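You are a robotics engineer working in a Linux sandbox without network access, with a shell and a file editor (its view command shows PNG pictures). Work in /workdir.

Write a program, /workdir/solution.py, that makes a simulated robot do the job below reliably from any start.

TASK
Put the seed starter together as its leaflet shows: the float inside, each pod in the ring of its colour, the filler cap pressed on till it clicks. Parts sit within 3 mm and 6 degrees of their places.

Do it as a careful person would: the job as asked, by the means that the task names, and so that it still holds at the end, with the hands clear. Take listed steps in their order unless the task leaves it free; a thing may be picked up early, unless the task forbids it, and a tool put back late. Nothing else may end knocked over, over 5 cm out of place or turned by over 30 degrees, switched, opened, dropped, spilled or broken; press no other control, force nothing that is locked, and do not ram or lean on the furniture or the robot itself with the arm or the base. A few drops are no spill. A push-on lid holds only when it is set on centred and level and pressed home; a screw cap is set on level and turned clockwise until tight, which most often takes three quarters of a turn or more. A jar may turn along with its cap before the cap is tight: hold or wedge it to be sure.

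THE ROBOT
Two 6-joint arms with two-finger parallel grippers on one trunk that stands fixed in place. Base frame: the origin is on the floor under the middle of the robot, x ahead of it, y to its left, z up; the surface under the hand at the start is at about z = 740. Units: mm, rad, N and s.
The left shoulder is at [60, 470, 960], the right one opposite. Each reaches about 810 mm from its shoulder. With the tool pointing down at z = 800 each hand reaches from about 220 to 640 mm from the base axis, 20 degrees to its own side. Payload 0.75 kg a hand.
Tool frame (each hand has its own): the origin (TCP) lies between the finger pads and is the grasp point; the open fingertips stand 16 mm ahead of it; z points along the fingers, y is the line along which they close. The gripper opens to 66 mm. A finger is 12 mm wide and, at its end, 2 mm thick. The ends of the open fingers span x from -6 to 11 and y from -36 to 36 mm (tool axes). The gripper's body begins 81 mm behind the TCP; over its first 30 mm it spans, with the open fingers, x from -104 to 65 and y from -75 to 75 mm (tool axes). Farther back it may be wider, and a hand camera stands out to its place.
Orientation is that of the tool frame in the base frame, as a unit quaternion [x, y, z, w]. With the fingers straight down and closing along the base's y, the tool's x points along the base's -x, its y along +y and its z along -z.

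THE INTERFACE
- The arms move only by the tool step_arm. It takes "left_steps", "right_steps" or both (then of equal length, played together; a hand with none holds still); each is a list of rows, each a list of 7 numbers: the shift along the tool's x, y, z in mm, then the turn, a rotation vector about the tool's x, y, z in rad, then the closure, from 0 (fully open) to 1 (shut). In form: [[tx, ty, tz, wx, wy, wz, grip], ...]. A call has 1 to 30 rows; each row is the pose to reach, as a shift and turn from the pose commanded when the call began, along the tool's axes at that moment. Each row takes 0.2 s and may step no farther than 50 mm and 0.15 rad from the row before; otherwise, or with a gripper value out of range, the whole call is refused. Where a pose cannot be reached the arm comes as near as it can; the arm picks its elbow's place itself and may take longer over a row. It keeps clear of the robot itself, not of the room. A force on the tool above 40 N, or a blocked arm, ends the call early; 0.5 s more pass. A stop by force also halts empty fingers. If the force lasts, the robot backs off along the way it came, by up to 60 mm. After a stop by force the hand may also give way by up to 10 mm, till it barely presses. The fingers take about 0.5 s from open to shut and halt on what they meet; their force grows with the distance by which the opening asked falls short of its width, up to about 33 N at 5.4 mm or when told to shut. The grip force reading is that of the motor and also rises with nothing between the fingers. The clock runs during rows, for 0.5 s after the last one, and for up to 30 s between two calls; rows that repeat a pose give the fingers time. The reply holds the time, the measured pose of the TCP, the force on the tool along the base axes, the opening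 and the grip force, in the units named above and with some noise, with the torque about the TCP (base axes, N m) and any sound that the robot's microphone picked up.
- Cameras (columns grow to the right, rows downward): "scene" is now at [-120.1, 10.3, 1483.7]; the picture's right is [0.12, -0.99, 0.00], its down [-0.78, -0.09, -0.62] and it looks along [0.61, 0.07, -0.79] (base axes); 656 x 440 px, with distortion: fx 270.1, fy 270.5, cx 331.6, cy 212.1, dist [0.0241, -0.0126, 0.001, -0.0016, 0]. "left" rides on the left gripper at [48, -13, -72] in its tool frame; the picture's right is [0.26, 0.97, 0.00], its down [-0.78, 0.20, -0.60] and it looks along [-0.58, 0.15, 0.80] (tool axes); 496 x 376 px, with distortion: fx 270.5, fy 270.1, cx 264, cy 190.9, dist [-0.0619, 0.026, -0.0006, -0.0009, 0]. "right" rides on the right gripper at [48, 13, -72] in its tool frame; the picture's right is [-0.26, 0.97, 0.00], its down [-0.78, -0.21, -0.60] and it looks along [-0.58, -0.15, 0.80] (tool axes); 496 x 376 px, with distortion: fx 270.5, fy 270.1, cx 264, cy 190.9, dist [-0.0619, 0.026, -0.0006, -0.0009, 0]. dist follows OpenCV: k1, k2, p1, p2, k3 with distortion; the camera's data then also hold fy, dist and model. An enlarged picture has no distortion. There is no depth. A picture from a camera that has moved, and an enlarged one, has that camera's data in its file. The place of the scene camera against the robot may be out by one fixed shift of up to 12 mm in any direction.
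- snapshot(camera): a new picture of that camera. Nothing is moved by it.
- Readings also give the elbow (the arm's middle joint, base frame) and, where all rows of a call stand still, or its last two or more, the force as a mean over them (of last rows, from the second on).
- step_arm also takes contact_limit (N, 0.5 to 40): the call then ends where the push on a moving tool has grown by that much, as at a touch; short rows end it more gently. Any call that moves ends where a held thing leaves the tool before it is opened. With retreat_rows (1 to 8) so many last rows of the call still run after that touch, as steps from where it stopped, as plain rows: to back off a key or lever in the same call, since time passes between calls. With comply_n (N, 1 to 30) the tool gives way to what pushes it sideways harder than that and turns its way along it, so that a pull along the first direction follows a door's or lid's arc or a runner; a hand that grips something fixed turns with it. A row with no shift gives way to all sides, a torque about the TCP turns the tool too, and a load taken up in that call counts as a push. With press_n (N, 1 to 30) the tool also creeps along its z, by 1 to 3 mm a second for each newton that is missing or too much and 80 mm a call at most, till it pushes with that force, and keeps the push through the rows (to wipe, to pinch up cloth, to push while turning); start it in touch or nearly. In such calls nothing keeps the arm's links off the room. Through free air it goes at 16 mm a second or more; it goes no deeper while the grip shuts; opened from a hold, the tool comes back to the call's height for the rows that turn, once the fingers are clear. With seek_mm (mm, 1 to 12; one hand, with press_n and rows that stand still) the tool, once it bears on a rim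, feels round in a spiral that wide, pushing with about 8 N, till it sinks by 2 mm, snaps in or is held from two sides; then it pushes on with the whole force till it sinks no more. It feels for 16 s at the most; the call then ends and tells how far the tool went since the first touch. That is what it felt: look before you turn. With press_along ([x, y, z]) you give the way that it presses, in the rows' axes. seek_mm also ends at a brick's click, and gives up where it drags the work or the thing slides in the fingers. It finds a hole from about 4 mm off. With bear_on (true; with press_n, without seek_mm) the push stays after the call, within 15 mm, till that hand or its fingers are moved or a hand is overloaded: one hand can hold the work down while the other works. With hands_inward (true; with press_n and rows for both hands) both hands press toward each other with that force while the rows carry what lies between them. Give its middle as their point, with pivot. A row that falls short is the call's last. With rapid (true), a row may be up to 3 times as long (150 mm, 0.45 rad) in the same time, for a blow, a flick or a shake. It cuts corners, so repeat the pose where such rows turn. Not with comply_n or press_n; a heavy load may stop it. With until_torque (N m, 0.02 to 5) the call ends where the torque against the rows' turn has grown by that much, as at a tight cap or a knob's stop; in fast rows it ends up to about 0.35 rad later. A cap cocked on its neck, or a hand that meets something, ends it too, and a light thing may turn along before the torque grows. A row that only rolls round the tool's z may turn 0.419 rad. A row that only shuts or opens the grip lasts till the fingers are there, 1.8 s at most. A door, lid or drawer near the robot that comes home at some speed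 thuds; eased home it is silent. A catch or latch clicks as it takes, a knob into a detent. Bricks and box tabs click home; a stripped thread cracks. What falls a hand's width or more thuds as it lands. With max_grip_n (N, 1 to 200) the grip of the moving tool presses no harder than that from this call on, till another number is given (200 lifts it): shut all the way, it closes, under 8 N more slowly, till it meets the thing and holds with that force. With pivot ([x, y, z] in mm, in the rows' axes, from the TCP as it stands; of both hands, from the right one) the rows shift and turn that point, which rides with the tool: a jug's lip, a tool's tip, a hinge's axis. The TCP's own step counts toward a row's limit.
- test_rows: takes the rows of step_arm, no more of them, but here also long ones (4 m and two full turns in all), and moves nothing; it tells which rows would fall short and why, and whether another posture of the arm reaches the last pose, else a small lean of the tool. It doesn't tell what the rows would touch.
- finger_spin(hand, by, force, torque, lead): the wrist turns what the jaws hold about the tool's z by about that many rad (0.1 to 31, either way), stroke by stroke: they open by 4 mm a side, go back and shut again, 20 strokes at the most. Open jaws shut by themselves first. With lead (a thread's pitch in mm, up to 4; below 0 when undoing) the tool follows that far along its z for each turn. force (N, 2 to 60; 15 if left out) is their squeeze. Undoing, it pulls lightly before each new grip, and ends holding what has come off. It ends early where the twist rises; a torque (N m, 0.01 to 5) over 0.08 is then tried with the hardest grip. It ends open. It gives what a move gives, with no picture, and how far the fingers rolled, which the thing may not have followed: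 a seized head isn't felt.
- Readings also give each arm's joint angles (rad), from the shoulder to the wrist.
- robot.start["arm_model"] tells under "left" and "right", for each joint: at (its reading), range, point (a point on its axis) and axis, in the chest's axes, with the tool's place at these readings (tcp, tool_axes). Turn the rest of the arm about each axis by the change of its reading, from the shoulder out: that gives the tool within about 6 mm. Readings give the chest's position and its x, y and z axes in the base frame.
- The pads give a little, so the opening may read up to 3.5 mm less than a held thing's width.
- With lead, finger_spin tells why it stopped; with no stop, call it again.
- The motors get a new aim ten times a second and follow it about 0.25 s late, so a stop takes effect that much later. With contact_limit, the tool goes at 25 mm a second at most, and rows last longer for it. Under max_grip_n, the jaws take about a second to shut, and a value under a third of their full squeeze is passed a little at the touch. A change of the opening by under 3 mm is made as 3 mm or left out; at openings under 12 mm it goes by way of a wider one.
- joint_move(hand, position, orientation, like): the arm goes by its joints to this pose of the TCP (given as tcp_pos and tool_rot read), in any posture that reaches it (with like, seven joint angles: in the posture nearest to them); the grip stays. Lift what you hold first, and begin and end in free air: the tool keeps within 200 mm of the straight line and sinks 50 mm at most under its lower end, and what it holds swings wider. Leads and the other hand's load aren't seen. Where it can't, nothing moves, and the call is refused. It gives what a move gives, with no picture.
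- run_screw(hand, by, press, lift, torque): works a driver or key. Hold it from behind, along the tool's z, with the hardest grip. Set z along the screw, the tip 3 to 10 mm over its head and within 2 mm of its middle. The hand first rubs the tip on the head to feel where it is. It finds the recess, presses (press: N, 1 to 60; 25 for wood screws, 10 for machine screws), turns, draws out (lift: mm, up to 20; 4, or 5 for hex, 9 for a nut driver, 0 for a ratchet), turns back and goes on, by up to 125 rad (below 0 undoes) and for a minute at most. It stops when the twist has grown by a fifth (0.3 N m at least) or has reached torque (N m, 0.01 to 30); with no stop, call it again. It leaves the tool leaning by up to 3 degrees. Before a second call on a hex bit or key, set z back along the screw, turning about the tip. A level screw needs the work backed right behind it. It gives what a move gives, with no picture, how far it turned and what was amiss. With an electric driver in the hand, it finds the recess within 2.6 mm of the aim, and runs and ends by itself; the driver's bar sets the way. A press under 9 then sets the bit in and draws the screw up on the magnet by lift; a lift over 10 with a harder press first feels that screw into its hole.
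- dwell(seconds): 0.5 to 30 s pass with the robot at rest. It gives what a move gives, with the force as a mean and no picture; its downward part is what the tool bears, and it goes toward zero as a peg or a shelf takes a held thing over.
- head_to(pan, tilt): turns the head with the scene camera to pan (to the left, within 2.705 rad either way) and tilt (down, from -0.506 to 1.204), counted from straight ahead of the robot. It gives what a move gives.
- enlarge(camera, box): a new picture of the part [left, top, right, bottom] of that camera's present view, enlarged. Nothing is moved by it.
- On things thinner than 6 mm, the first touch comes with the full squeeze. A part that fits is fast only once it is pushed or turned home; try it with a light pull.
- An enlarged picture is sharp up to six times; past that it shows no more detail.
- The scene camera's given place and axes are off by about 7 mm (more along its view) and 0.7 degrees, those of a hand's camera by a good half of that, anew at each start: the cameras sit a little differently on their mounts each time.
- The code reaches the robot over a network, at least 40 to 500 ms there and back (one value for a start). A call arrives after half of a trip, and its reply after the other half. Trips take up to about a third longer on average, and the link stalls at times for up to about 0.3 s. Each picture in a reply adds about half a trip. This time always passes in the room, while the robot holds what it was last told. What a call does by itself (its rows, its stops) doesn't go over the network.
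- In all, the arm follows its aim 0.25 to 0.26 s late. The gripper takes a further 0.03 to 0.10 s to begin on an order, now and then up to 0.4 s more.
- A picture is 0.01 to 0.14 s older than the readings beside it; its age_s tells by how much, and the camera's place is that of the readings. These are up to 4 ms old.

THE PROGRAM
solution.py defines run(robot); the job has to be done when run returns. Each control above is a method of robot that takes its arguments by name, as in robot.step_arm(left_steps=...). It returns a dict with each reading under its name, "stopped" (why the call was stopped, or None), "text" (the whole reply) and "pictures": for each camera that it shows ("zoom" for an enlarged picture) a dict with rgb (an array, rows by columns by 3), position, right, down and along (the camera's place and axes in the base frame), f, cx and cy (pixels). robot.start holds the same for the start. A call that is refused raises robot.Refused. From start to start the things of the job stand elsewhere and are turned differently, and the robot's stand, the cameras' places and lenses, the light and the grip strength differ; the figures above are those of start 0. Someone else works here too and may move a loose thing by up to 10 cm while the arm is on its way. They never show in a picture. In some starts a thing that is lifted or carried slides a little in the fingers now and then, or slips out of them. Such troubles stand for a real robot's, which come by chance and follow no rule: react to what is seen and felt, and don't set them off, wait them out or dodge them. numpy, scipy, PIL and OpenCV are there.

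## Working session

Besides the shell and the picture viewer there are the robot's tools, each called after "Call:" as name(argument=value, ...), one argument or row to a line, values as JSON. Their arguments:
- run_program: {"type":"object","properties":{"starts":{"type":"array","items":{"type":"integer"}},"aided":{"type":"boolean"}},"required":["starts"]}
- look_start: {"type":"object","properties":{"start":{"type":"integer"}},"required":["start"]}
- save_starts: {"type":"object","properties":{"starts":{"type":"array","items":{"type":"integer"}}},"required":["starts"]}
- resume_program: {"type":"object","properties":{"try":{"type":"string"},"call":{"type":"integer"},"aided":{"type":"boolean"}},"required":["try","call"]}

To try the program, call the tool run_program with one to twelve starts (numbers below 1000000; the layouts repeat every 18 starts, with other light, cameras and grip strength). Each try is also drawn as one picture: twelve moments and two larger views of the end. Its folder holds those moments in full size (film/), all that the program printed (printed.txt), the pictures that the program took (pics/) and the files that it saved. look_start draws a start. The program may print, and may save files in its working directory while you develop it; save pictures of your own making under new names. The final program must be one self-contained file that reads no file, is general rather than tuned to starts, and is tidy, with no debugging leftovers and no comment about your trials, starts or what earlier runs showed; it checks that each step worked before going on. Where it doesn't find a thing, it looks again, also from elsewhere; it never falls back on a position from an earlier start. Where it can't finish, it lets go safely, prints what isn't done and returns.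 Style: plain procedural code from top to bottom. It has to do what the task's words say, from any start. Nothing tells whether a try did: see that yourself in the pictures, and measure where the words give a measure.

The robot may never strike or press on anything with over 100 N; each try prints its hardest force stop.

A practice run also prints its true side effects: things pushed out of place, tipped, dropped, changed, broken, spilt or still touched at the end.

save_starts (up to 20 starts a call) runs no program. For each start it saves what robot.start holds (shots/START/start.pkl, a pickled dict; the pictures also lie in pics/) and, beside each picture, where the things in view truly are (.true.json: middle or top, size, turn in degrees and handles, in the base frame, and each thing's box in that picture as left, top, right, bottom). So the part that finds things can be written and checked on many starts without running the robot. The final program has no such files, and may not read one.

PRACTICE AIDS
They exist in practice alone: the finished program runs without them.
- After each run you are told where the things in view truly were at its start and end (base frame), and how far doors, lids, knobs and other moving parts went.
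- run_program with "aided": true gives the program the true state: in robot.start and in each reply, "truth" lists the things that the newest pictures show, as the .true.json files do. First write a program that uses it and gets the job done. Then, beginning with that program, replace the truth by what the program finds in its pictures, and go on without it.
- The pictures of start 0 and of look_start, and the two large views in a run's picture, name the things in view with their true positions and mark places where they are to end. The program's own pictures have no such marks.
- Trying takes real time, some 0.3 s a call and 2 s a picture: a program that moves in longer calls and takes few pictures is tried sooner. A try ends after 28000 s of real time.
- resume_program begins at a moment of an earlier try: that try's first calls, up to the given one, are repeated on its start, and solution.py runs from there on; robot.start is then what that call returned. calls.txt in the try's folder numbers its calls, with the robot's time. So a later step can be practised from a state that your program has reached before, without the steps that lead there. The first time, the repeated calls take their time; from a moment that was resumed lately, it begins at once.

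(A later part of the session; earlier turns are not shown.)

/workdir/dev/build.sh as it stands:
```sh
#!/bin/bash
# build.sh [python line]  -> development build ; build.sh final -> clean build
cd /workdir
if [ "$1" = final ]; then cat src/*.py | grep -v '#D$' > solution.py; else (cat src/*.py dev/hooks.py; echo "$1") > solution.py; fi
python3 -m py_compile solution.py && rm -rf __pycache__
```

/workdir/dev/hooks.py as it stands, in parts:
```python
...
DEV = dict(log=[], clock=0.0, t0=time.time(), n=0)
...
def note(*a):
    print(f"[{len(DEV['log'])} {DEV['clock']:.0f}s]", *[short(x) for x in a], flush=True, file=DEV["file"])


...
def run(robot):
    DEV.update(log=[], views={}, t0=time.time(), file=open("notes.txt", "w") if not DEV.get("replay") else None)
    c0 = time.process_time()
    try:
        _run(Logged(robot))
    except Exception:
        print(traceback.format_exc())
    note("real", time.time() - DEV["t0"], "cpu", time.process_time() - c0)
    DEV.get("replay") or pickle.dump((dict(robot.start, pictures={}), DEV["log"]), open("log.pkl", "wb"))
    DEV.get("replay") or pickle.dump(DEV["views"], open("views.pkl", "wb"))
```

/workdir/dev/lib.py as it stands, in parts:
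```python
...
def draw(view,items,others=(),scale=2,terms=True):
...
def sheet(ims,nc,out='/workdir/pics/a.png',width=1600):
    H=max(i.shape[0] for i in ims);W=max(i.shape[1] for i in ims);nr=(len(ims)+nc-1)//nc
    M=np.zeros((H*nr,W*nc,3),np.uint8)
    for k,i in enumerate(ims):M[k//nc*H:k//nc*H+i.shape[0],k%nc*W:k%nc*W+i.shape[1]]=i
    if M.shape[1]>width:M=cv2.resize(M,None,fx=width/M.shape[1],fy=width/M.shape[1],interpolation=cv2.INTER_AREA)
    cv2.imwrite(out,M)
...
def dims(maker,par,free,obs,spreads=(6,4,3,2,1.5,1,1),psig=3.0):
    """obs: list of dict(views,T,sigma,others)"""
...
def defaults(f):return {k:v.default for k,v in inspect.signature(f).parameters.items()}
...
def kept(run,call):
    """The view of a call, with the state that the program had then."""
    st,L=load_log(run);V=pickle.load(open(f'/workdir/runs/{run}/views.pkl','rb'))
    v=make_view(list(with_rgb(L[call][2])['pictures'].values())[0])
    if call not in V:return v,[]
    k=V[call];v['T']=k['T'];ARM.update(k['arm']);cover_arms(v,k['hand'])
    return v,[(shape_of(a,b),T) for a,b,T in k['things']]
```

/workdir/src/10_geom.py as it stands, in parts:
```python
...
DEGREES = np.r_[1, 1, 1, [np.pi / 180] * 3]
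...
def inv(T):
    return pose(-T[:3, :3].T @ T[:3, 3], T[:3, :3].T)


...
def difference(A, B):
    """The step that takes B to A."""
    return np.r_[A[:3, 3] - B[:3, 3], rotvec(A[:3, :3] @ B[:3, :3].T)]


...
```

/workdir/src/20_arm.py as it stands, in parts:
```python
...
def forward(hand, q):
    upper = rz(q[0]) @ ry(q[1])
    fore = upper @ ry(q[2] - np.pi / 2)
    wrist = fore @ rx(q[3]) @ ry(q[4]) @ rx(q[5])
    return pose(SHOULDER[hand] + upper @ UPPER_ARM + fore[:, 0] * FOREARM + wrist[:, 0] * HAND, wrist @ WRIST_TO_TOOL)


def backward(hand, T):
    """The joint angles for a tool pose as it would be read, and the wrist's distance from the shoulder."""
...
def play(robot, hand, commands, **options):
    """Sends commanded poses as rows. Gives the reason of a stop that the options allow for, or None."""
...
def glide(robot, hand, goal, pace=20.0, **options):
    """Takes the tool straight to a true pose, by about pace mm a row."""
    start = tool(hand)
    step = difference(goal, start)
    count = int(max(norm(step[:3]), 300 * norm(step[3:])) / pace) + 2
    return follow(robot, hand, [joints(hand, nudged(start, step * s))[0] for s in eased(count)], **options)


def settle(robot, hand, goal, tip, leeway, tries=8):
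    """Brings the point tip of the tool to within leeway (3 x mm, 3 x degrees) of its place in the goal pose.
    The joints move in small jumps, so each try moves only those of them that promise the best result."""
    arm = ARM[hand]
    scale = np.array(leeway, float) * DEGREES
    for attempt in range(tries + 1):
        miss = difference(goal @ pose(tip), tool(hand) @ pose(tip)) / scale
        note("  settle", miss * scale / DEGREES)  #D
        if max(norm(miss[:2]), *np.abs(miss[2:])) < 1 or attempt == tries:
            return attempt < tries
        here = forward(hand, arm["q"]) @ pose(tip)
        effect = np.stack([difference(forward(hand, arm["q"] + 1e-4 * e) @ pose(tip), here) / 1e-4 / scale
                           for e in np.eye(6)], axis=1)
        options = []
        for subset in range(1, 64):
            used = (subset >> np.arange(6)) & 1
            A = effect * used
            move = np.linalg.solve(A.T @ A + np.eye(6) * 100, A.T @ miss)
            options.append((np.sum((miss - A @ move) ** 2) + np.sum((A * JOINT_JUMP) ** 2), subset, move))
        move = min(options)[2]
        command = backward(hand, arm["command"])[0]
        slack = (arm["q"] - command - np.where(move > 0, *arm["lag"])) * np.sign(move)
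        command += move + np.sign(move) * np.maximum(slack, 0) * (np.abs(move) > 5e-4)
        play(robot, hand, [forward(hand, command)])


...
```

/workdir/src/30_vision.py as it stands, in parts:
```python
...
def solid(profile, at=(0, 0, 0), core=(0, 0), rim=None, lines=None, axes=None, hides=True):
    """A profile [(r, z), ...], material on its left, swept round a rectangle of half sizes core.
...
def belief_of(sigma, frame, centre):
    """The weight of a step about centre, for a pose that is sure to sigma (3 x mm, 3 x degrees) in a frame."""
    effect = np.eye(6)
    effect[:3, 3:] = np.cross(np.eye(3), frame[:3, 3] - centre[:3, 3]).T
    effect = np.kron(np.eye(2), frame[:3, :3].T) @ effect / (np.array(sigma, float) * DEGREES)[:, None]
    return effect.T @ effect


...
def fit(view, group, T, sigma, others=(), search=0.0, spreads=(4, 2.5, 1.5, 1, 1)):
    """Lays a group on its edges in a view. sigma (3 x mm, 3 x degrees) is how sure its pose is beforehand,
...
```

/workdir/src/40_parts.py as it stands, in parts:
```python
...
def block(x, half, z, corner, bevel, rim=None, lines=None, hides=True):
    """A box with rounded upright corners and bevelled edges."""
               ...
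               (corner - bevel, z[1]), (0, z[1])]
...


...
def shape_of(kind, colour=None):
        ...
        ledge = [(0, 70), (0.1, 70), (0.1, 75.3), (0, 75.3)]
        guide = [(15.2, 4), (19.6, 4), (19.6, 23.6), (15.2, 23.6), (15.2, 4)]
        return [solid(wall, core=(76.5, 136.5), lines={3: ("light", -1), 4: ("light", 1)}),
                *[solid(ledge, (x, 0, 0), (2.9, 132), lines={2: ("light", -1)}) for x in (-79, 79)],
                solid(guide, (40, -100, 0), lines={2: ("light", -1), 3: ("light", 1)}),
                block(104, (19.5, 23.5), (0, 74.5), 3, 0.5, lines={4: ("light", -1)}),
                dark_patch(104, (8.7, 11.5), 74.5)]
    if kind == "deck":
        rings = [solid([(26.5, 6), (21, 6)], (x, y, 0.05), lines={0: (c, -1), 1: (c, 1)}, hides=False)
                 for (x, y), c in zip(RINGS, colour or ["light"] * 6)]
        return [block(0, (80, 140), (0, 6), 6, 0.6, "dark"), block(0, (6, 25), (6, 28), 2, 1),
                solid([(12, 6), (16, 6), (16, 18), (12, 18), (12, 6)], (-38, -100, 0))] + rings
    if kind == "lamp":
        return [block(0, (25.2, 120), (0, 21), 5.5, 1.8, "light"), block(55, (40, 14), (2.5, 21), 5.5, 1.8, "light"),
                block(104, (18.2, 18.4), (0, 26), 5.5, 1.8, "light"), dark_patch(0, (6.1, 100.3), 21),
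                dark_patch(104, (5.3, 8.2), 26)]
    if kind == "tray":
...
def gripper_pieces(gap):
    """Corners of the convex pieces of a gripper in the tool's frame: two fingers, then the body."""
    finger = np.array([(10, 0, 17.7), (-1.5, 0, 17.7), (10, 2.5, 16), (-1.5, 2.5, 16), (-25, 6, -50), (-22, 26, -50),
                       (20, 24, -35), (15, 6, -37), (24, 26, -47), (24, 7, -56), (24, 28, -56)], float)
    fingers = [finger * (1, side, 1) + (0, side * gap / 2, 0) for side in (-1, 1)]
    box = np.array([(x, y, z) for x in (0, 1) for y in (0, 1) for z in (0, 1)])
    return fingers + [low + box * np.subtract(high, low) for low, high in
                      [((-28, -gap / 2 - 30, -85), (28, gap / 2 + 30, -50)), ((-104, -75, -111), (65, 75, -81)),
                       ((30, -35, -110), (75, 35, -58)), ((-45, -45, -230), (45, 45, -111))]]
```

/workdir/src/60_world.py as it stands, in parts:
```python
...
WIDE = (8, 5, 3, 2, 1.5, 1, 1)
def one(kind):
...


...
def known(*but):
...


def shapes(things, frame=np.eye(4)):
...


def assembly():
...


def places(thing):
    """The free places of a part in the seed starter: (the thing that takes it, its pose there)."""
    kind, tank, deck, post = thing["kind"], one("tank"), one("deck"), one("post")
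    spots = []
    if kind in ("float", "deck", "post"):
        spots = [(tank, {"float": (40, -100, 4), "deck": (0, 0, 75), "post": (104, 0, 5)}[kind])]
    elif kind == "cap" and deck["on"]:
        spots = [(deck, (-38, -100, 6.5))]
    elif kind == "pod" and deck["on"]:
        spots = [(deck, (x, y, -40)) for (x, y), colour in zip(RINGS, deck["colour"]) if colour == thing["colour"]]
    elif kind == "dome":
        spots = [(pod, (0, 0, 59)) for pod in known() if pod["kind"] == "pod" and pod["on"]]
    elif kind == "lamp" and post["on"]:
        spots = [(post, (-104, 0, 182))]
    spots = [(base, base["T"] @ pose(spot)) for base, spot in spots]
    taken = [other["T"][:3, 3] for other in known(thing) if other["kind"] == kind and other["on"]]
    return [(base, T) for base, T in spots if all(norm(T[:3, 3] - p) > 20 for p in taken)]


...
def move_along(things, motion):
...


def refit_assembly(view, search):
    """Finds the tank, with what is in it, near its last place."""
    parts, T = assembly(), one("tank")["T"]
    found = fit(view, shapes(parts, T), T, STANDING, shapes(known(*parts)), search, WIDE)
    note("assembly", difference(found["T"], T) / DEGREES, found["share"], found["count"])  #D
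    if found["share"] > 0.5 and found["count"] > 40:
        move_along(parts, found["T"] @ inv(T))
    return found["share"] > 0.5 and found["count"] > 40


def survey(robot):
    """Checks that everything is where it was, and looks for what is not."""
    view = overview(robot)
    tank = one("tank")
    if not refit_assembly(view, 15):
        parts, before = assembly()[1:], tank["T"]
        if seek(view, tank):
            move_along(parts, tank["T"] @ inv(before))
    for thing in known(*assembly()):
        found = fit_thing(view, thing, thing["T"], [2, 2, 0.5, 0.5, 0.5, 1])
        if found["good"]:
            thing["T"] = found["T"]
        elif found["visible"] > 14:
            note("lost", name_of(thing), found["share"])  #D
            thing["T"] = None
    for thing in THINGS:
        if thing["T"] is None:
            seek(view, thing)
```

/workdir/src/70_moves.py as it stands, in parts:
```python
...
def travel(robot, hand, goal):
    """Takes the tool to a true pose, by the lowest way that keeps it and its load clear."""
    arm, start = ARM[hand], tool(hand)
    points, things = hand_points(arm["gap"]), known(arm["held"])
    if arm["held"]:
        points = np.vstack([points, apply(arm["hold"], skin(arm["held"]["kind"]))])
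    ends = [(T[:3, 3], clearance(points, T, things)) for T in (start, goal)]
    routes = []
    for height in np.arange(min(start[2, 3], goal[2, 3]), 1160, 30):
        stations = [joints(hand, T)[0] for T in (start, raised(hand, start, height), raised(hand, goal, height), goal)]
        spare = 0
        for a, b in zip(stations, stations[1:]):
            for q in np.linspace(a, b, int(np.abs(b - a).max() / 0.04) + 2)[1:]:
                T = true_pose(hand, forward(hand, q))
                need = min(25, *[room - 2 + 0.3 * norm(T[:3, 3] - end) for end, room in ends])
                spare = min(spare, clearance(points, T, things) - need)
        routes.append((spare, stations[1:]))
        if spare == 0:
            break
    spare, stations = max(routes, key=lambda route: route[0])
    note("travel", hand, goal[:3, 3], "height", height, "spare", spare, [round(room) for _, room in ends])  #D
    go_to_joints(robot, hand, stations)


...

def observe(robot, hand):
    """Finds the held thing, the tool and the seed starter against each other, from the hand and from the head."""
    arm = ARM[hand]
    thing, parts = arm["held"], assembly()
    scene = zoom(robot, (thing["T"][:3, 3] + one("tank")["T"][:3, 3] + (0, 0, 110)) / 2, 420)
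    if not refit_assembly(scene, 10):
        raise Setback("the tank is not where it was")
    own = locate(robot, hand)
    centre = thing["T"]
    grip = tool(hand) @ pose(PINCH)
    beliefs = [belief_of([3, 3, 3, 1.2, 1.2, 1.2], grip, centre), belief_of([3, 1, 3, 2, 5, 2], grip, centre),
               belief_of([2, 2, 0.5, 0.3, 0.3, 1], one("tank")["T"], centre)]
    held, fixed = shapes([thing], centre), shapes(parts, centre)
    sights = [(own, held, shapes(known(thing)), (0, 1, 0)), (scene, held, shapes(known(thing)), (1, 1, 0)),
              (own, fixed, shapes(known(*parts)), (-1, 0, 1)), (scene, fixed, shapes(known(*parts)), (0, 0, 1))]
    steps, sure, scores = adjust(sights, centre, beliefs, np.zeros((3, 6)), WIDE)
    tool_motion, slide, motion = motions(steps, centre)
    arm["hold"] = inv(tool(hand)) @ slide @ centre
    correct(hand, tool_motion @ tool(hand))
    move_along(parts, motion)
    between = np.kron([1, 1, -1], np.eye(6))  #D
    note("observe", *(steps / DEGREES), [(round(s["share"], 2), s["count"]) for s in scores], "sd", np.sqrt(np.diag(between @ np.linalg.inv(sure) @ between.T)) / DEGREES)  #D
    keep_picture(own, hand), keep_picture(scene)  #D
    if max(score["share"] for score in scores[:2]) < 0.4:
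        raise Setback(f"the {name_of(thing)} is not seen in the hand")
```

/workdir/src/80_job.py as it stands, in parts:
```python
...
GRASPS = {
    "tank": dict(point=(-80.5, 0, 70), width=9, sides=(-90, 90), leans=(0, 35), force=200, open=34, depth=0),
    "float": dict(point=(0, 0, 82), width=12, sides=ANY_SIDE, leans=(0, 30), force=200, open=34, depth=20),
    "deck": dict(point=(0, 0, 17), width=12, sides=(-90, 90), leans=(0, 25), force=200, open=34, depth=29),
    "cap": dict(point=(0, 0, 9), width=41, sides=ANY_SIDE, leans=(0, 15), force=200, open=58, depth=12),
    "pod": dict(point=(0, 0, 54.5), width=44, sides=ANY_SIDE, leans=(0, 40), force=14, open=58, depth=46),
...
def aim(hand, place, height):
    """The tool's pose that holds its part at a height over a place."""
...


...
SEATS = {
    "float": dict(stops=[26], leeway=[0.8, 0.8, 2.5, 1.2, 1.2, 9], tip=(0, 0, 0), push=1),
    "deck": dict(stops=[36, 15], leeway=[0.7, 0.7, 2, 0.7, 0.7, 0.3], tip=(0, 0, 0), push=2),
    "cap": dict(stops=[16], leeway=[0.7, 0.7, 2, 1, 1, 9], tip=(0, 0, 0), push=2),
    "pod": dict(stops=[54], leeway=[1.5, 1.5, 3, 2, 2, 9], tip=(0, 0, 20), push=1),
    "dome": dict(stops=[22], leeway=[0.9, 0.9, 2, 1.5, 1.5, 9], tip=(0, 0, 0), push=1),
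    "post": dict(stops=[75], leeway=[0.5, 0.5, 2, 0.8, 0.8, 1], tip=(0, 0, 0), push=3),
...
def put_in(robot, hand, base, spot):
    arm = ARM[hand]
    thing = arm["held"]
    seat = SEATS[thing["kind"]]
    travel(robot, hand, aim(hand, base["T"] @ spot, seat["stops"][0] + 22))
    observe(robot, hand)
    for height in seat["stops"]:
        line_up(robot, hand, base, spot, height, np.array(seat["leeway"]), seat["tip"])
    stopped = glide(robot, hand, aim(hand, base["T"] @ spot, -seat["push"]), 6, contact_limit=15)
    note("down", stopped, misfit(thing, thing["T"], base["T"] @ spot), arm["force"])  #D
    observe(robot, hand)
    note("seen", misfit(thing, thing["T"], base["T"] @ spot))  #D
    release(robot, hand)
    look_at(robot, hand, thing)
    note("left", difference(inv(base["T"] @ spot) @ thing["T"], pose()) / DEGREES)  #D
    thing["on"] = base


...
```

View /workdir/pics/a.png

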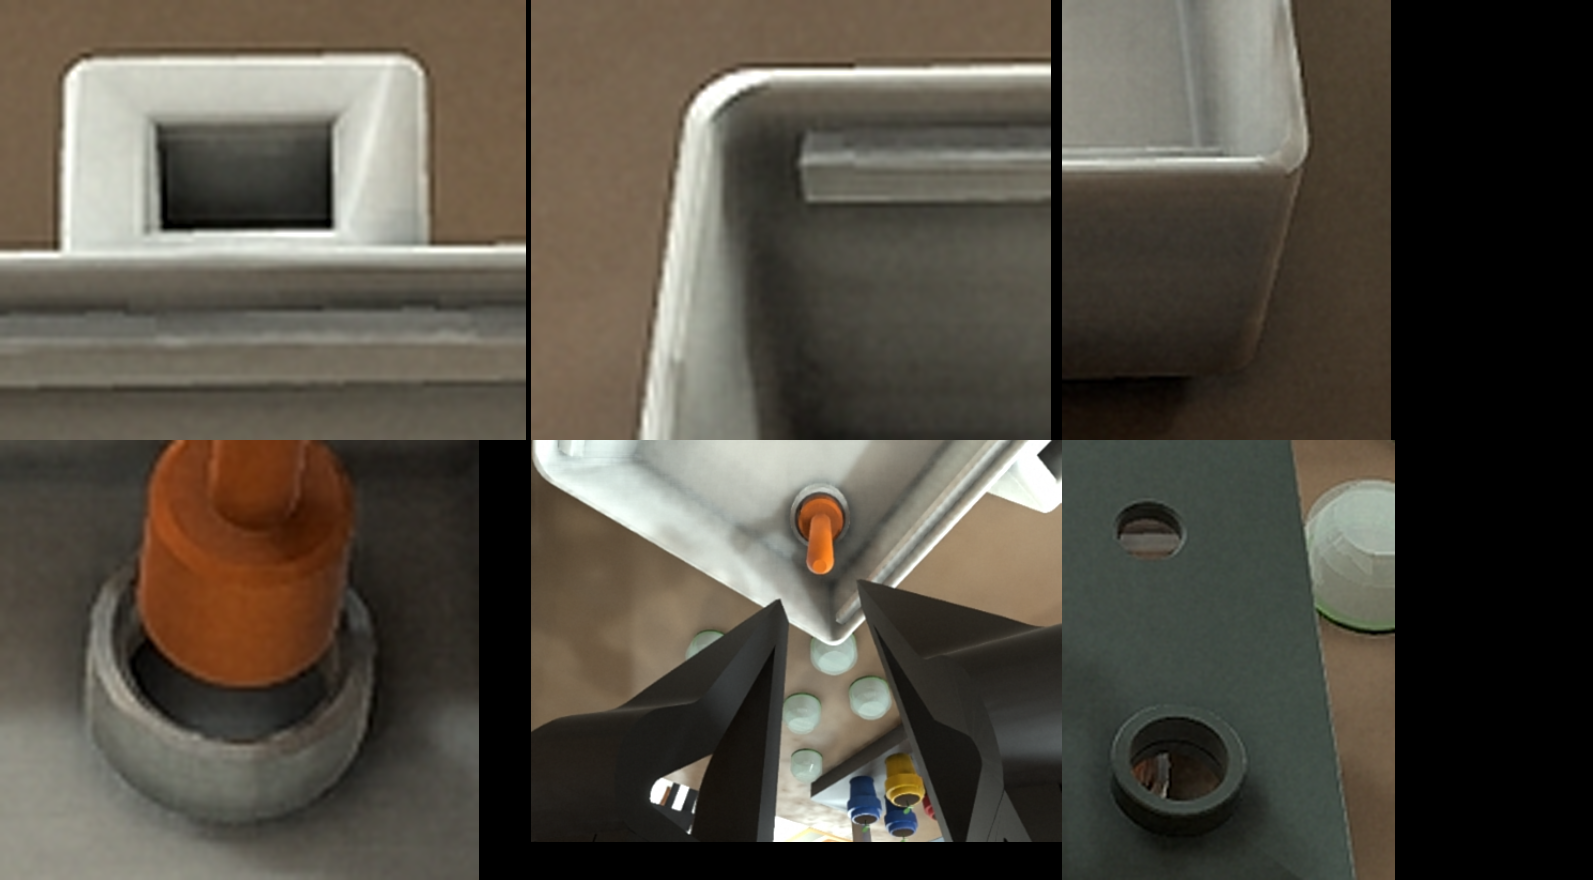

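```bash
cd /workdir; cat > /tmp/d.py <<'E'
exec(open('/workdir/dev/lib.py').read())
C=['red','blue','yellow','yellow','red','blue']
def maker(hx=80,hy=140,t=6,rz_=6.05,ro=26.5,ri=21,rx_=42,y0=103,y1=37,y2=-29,nx=-38,ny=-100,nr=16,nz=18,sx=40,sy=-100,sr=8.5):
    rings = [solid([(ro, 0), (ri, 0)], (x, y, rz_), lines={0: (c, -1), 1: (c, 1)}, hides=False)
                 for (x, y), c in zip([(x,y) for x in (rx_,-rx_) for y in (y0,y1,y2)], C)]
    return [block(0, (hx, hy), (0, t), 6, 0.6, "dark"), block(0, (6, 25), (6, 28), 2, 1),
                solid([(12, 6), (nr, 6), (nr, nz), (12, nz), (12, 6)], (nx,ny, 0))] + rings
obs=[]
for c in (76,78,80,84,85):
    v,it=kept('011_start2',c);obs.append(dict(views=[v],T=it[1][1],sigma=[3,3,3,1,1,1]))
p=dims(maker,defaults(maker),['hx','hy','t','rz_','ro','ri','y0','y1','y2'],obs,spreads=(4,3,2,1.5,1,1))
for o in obs:print(difference(o['T'],o['prior'])/DEGREES)
sheet([cv2.resize(draw(o['views'][0],[(maker(**p),o['T'])]),(800,600)) for o in obs[:1]+obs[2:]],2)
E
python3 /tmp/d.py
```

```text
2488/2704 hx=80.08(0.25) hy=139.86(0.33) t=6.03(0.75) rz_=6.26(0.49) ro=26.41(0.03) ri=21.44(0.03) y0=103.06(0.29) y1=36.96(0.23) y2=-29.07(0.23)
[ 0.01  0.01 -0.24  0.05 -0.01 -0.03]
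[ 0.01  0.07 -0.15 -0.07 -0.03  0.01]
[ 0.02  0.07 -0.15 -0.1   0.03  0.01]
[-0.29  0.14  0.32 -0.13  0.16 -0.06]
[-0.03 -0.08 -0.26 -0.04 -0.05 -0.08]
```

View /workdir/pics/a.png

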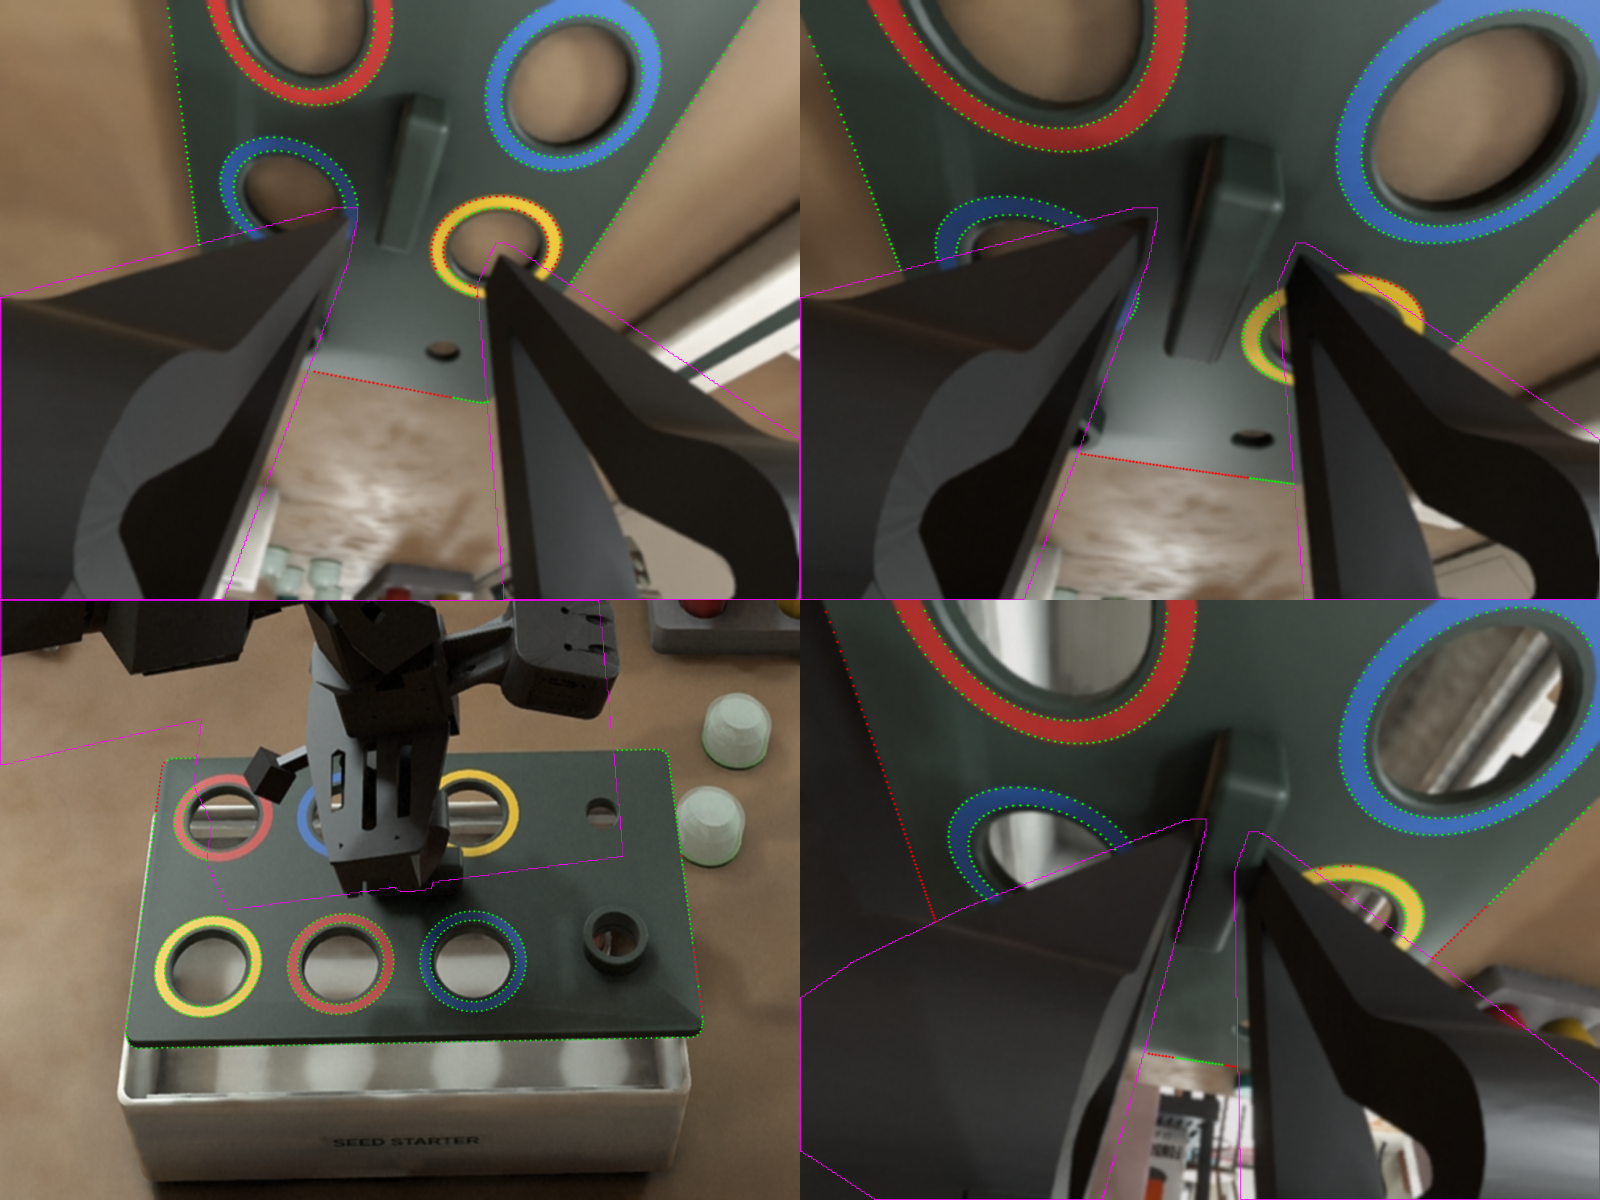

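```bash
cd /workdir; python3 - <<'E'
s=open('src/40_parts.py').read()
s=s.replace("solid([(26.5, 6), (21, 6)], (x, y, 0.05)","solid([(26.4, 6), (21.4, 6)], (x, y, 0.25)")
s=s.replace("((30, -35, -110), (75, 35, -58))","((30, -28, -100), (68, 28, -64))")
open('src/40_parts.py','w').write(s)
s=open('src/60_world.py').read()
s=s.replace('"float": (40, -100, 4)','"float": (40, -100, 8)')
i=s.index("def refit_assembly");j=s.index("def survey")
s=s[:i]+'''def refit_assembly(view, search):
    """Finds the tank, with what is in it, near its last place."""
    parts, T = assembly(), one("tank")["T"]
    group, others = shapes(parts, T), shapes(known(*parts))
    still = fit(view, group, T, [0.3, 0.3, 0.1, 0.05, 0.05, 0.1], others, spreads=(1,))
    moved = fit(view, group, T, [10, 10, 0.3, 0.1, 0.1, 4], others, search, WIDE)
    found = moved if moved["strength"] > 1.05 * still["strength"] else still
    note("assembly", difference(moved["T"], T) / DEGREES, still["share"], moved["share"], found is moved)  #D
    if found["share"] > 0.35:
        move_along(parts, found["T"] @ inv(T))
    return found["share"] > 0.35


'''+s[j:]
open('src/60_world.py','w').write(s)
s=open('src/70_moves.py').read()
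s=s.replace("if spare == 0:","if spare > -3:")
s=s.replace("belief_of([2, 2, 0.5, 0.3, 0.3, 1], one","belief_of([0.5, 0.5, 0.2, 0.1, 0.1, 0.2], one")
open('src/70_moves.py','w').write(s)
s=open('src/20_arm.py').read()
s=s.replace('''        play(robot, hand, [forward(hand, command)])
''','''        before = arm["q"], backward(hand, arm["command"])[0]  #D
        play(robot, hand, [forward(hand, command)])
        DEV.setdefault("moves", []).append((hand, *before, move, command, arm["q"], arm["lag"].copy()))  #D
''')
open('src/20_arm.py','w').write(s)
s=open('dev/hooks.py').read()
s=s.replace('''pickle.dump(DEV["views"], open("views.pkl", "wb"))''','''pickle.dump(dict(DEV["views"], moves=DEV.get("moves")), open("views.pkl", "wb"))''')
open('dev/hooks.py','w').write(s)
s=open('src/80_job.py').read()
s=s.replace(", 9], tip",", 3], tip").replace("stops=[26]","stops=[22]").replace("stops=[36, 15]","stops=[16]")
s=s.replace('open=34, depth=20)','open=34, depth=16)').replace('open=34, depth=29)','open=34, depth=33)')
s=s.replace('''seat["stops"][0] + 22))''','''GRASPS[thing["kind"]]["depth"] + 25))''')
s=s.replace('''    observe(robot, hand)
    for height in seat''','''    observe(robot, hand)
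    if seat["stops"][0] < GRASPS[thing["kind"]]["depth"]:
        glide(robot, hand, aim(hand, base["T"] @ spot, GRASPS[thing["kind"]]["depth"] + 4), 10)
    for height in seat''')
s=s.replace('point=(0, 0, 17), width=12','point=(0, 0, 15), width=13')
open('src/80_job.py','w').write(s)
E
dev/build.sh 'DEV["until"]="dome"'
```

```text
(no output)
```

Call:
run_program(
  starts=[20],
)

```text
start 20: the program ran to its end; ended at 346 s after 240 calls; force stops 0; side effects: ss pod3 is still touched; picture: runs/012_start20/film.png
truly, at the start (base frame, mm): seed starter tank middle [531.0, 20.0, 782.0], turned -94.0 degrees; level float middle [459.0, -356.0, 790.0], turned -73.0 degrees; grow deck middle [467.0, 386.0, 754.0], turned -88.0 degrees; red seed pod middle [676.0, -254.0, 785.0], turned -90.0 degrees; pod dome middle [440.0, -172.0, 755.0], turned -81.0 degrees; blue seed pod middle [608.0, -321.0, 785.0], turned -90.0 degrees; pod dome middle [349.0, -248.0, 755.0], turned -82.0 degrees; yellow seed pod middle [677.0, -186.0, 785.0], turned -90.0 degrees; pod dome middle [360.0, -343.0, 755.0], turned -69.0 degrees; yellow seed pod middle [608.0, -253.0, 785.0], turned -90.0 degrees; pod dome middle [511.0, -199.0, 755.0], turned -84.0 degrees; red seed pod middle [609.0, -185.0, 785.0], turned -90.0 degrees; pod dome middle [468.0, -265.0, 755.0], turned -75.0 degrees; blue seed pod middle [676.0, -322.0, 785.0], turned -90.0 degrees; pod dome middle [535.0, -351.0, 755.0], turned -118.0 degrees; lamp post middle [661.0, -385.0, 847.0], turned -90.0 degrees
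truly, at the end (base frame, mm): seed starter tank middle [333.0, 22.0, 782.0], turned -89.0 degrees; level float middle [356.0, -77.0, 798.0], turned -42.0 degrees; grow deck middle [314.0, 23.0, 831.0], turned -89.0 degrees; red seed pod middle [675.0, -253.0, 785.0], turned -90.0 degrees; pod dome middle [440.0, -172.0, 755.0], turned -81.0 degrees; blue seed pod middle [607.0, -321.0, 785.0], turned -90.0 degrees; pod dome middle [349.0, -248.0, 755.0], turned -82.0 degrees; yellow seed pod middle [675.0, -185.0, 785.0], turned -90.0 degrees; pod dome middle [360.0, -343.0, 755.0], turned -69.0 degrees; yellow seed pod middle [274.0, 132.0, 866.0], turned -20.0 degrees; pod dome middle [511.0, -199.0, 755.0], turned -84.0 degrees; red seed pod middle [356.0, 127.0, 816.0], turned -29.0 degrees; pod dome middle [468.0, -265.0, 755.0], turned -75.0 degrees; blue seed pod middle [675.0, -321.0, 785.0], turned -90.0 degrees; pod dome middle [535.0, -351.0, 755.0], turned -118.0 degrees; lamp post middle [661.0, -385.0, 847.0], turned -90.0 degrees
Traceback (most recent call last):
  File "solution.py", line 1494, in run
    _run(Logged(robot))
    ~~~~^^^^^^^^^^^^^^^
  File "solution.py", line 1436, in run
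    fit_next(robot, missing[0])
    ~~~~~~~~^^^^^^^^^^^^^^^^^^^
  File "solution.py", line 1418, in fit_next
    return put_in(robot, hand, base, spot)
  File "solution.py", line 1351, in put_in
    line_up(robot, hand, base, spot, height, np.array(seat["leeway"]), seat["tip"])
    ~~~~~~~^^^^^^^^^^^^^^^^^^^^^^^^^^^^^^^^^^^^^^^^^^^^^^^^^^^^^^^^^^^^^^^^^^^^^^^^
  File "solution.py", line 1322, in line_up
    observe(robot, hand)
    ~~~~~~~^^^^^^^^^^^^^
  File "solution.py", line 1187, in observe
    raise Setback("the tank is not where it was")
<run_path>.Setback: the tank is not where it was
```

```bash
cd /workdir; grep -v "found\|settle\|locate\|assembly\|mount\|travel\|look_at" runs/012_start20/notes.txt | cut -c1-220
```

```text
[20 16s] level [0.0 0.0 10.3 0.2 0.6 0.0]
[20 16s] rings (red blue yellow yellow red blue)
[20 16s] ===== float
[20 16s] plan tank 7.80 left
[34 48s] shut tank 9.90 20.10
[44 60s] ===== float
[44 60s] plan float [461.1 -359.3 740.0] 9.56 right 0.00
[51 78s] shut float 10.70 20.10
[55 84s] observe [0.2 -0.1 -0.6 0.2 0.3 0.2] [-0.3 -0.3 0.3 -0.3 0.1 0.0] [-0.1 -0.0 0.0 -0.0 0.0 -0.0] ((0.98 82) (0.99 67) (0.67 186) (0.69 689)) sd [0.2 0.2 0.5 0.2 0.3 2.0]
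[58 87s] observe [0.1 0.1 -0.5 0.6 0.2 0.3] [0.1 0.1 -0.1 0.1 0.0 0.1] [-0.0 -0.0 0.0 -0.0 0.0 -0.0] ((1.00 83) (1.00 63) (0.67 173) (0.68 654)) sd [0.2 0.2 0.5 0.2 0.2 2.0]
[58 87s] lined [-0.6 -0.7 1.1 -0.5 0.0 -0.0]
[59 91s] down None (1.72 0.40 0.35) [0.1 0.5 8.7]
[61 91s] observe [-0.0 0.0 -0.4 0.3 0.4 0.1] [-0.6 -1.3 -0.1 -0.8 0.4 0.2] [-0.1 -0.1 0.0 -0.0 0.0 -0.0] ((0.94 63) (0.94 34) (0.64 155) (0.67 618)) sd [0.2 0.2 0.5 0.3 0.3 2.0]
[61 91s] seen (0.78 0.49 0.49)
[64 97s] left [0.3 -0.5 0.1 -0.5 0.3 0.0]
[71 102s] ===== deck
[71 102s] plan deck [464.9 383.6 740.9] 8.96 left 10.00
[79 121s] shut deck 13.70 20.10
[83 127s] observe [0.7 -5.7 4.2 -1.7 -0.6 0.2] [0.0 0.0 -0.3 -0.2 -0.4 0.0] [0.0 0.0 0.0 -0.0 0.0 0.0] ((0.89 356) (0.98 674) (0.00 0) (0.61 210)) sd [0.4 0.3 0.6 0.2 0.2 0.1]
[95 141s] observe [-0.4 -0.4 3.3 1.1 1.3 0.4] [-0.0 -0.0 0.0 -0.0 0.0 -0.0] [-0.1 0.1 0.0 -0.0 -0.0 0.0] ((0.87 350) (0.84 562) (0.86 38) (0.67 373)) sd [0.1 0.2 0.1 0.2 0.1 0.1]
[95 141s] lined [-1.7 0.4 4.4 -0.4 0.2 0.2]
[98 144s] observe [-2.6 0.8 1.4 -0.3 0.8 -0.2] [-0.0 0.0 0.0 0.0 -0.0 0.0] [0.1 0.0 0.0 -0.0 -0.0 0.0] ((0.87 349) (0.88 609) (0.70 13) (0.63 316)) sd [0.4 0.2 0.6 0.2 0.2 0.1]
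[98 144s] lined [2.1 -2.9 -1.2 -0.2 -0.9 0.3]
[108 156s] observe [1.3 -0.6 1.1 0.8 0.8 0.1] [-0.0 0.0 0.0 0.0 0.1 -0.0] [0.0 0.2 0.0 -0.1 0.0 0.0] ((0.90 358) (0.81 543) (0.83 35) (0.76 382)) sd [0.1 0.2 0.1 0.2 0.1 0.1]
[108 156s] lined [-3.6 2.0 1.9 0.2 0.8 0.1]
[115 164s] observe [-1.6 1.2 -0.7 -2.3 -0.7 1.8] [-0.0 -0.0 -0.0 0.0 0.0 -0.0] [-0.1 -0.0 0.0 -0.0 0.0 -0.0] ((0.88 350) (0.83 558) (0.64 28) (0.57 294)) sd [0.1 0.2 0.1 0.2 0.1 0.1]
[115 164s] lined [-2.6 -0.2 3.0 -0.3 0.6 -0.1]
[116 168s] down None (1.83 1.46 0.36) [0.0 1.8 7.3]
[118 168s] observe [-2.2 1.8 0.0 -0.1 -1.4 0.2] [-0.6 0.2 0.2 0.4 2.2 -0.3] [-0.1 0.0 0.1 -0.0 0.0 -0.1] ((0.84 338) (0.76 509) (0.61 55) (0.50 311)) sd [0.1 0.2 0.1 0.2 0.1 0.1]
[118 168s] seen (1.48 4.89 2.30)
[121 174s] left [-1.4 -1.1 4.1 -0.5 2.5 -0.3]
[128 179s] ===== cap
[128 179s] plan cap [482.4 -474.8 740.1] 9.60 right 0.00
[137 198s] shut cap 39.10 20.20
[141 204s] observe [0.3 -0.6 0.2 0.4 0.1 0.2] [0.1 -0.2 0.8 -1.9 -1.9 1.4] [0.2 -0.2 0.0 0.0 -0.0 0.1] ((0.92 71) (0.92 24) (0.78 260) (0.72 969)) sd [0.2 0.2 0.3 1.3 1.2 1.8]
[144 208s] observe [0.0 -0.3 0.1 0.3 -0.1 0.2] [0.0 0.1 -1.0 1.1 2.1 -0.1] [0.0 -0.1 0.0 0.0 -0.0 0.0] ((0.92 70) (0.93 18) (0.79 263) (0.72 984)) sd [0.2 0.2 0.3 1.1 0.9 2.0]
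[144 208s] lined [-0.9 -0.3 2.5 -0.9 -2.0 0.3]
[150 214s] observe [0.1 -0.5 0.0 0.2 -0.0 0.2] [-0.1 -0.2 1.0 -2.4 -1.0 -0.7] [0.1 -0.3 0.0 0.0 -0.0 0.1] ((0.86 68) (1.00 18) (0.78 257) (0.74 1006)) sd [0.2 0.2 0.3 1.3 1.0 1.9]
[150 214s] lined [1.0 0.4 -1.7 2.6 0.9 0.5]
[160 225s] observe [0.0 -0.4 0.0 0.4 -0.1 0.2] [-0.0 -0.1 0.1 -1.0 0.1 -0.4] [0.1 -0.2 0.0 0.0 -0.0 0.1] ((0.96 74) (1.00 20) (0.77 255) (0.73 1001)) sd [0.2 0.2 0.2 1.2 1.0 2.0]
[160 225s] lined [-1.2 -0.7 -0.3 1.6 -0.6 -0.4]
[170 236s] observe [-0.0 -0.4 -0.0 0.3 -0.1 0.2] [-0.0 -0.0 0.0 -0.2 0.1 -1.1] [0.0 -0.2 0.0 0.0 -0.0 0.0] ((0.99 77) (1.00 20) (0.76 262) (0.73 1006)) sd [0.2 0.2 0.2 1.2 1.0 1.9]
[170 236s] lined [0.6 -0.2 -1.2 1.9 -1.1 -0.3]
[171 240s] !! step_arm stopped in row 5 (right hand): the force on the tool changed by as much as was asked; the commanded pose now lies on the row's line, as far along as the tool got (stopped in row 5 (right hand): the
[171 240s] down stopped in row 5 (right hand): the force on the tool changed by as much as was asked; the commanded pose now lies on the row's line, as far along as the tool got (0.97 3.20 0.45) [-1.0 -1.4 -0.4]
[173 240s] observe [0.3 0.2 0.0 -0.2 -0.1 0.1] [0.3 -0.9 3.7 -0.3 -4.7 -1.0] [0.2 0.2 0.1 -0.0 0.0 0.0] ((0.81 62) (0.60 10) (0.79 268) (0.62 858)) sd [0.2 0.2 0.3 1.5 1.3 1.8]
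[173 240s] seen (0.73 6.85 4.63)
[176 246s] left [2.1 -1.8 2.8 -4.3 -1.5 -1.2]
[183 250s] ===== pod
[183 250s] plan red pod [609.6 -187.1 747.0] 4.46 right 35.00
[193 272s] shut red pod 43.00 12.10
[197 278s] observe [0.1 4.9 -4.0 -0.8 -2.1 -0.8] [-0.0 1.0 0.2 0.8 0.1 -0.1] [-0.2 0.2 -0.0 -0.0 0.0 0.1] ((0.77 146) (0.93 14) (0.56 80) (0.61 912)) sd [0.8 0.4 1.1 0.6 0.4 2.0]
[202 284s] observe [0.4 1.8 -1.2 -0.3 -0.3 -0.1] [-0.2 -0.3 -0.1 -0.4 0.2 0.0] [-0.3 0.0 -0.0 -0.0 -0.0 0.1] ((0.70 131) (0.70 5) (0.51 141) (0.62 805)) sd [0.5 0.6 0.6 0.6 0.4 2.0]
[202 284s] lined [-4.5 -2.7 6.3 -0.7 -2.1 -0.9]
[211 295s] observe [-0.3 1.2 -0.9 -0.2 -0.4 0.1] [0.3 0.4 0.1 0.4 -0.3 -0.0] [-0.6 -0.1 -0.0 -0.0 -0.0 0.2] ((0.76 144) (0.50 4) (0.54 135) (0.60 794)) sd [0.6 0.6 0.7 0.6 0.4 2.1]
[211 295s] lined [0.9 -0.7 -2.4 0.4 0.1 1.0]
[212 301s] down None (2.49 3.86 0.00) [0.3 1.4 2.3]
[214 301s] observe [-0.4 -0.6 -0.1 -0.5 0.6 0.1] [-0.2 -0.8 -0.2 -0.8 0.2 0.0] [0.2 -0.1 -0.0 -0.0 0.0 0.0] ((0.66 79) (0.00 0) (0.63 262) (0.56 560)) sd [0.6 0.5 0.3 0.4 0.6 2.0]
[214 301s] seen (0.45 2.65 0.00)
[217 307s] left [-1.8 -0.2 3.6 -0.2 0.1 -1.5]
[224 314s] ===== pod
[224 314s] plan yellow pod [607.6 -255.4 747.7] 5.59 right 30.00
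[233 333s] shut yellow pod 43.00 12.20
[237 340s] observe [0.1 -2.4 3.6 0.2 -0.7 -0.4] [1.0 4.0 -4.6 -0.4 0.5 0.1] [1.9 0.4 0.2 -0.0 0.1 -0.2] ((0.53 109) (0.46 4) (0.55 242) (0.08 72)) sd [0.6 0.6 0.8 0.5 0.5 2.0]
[240 345s] real 321.63 cpu 40.97
```

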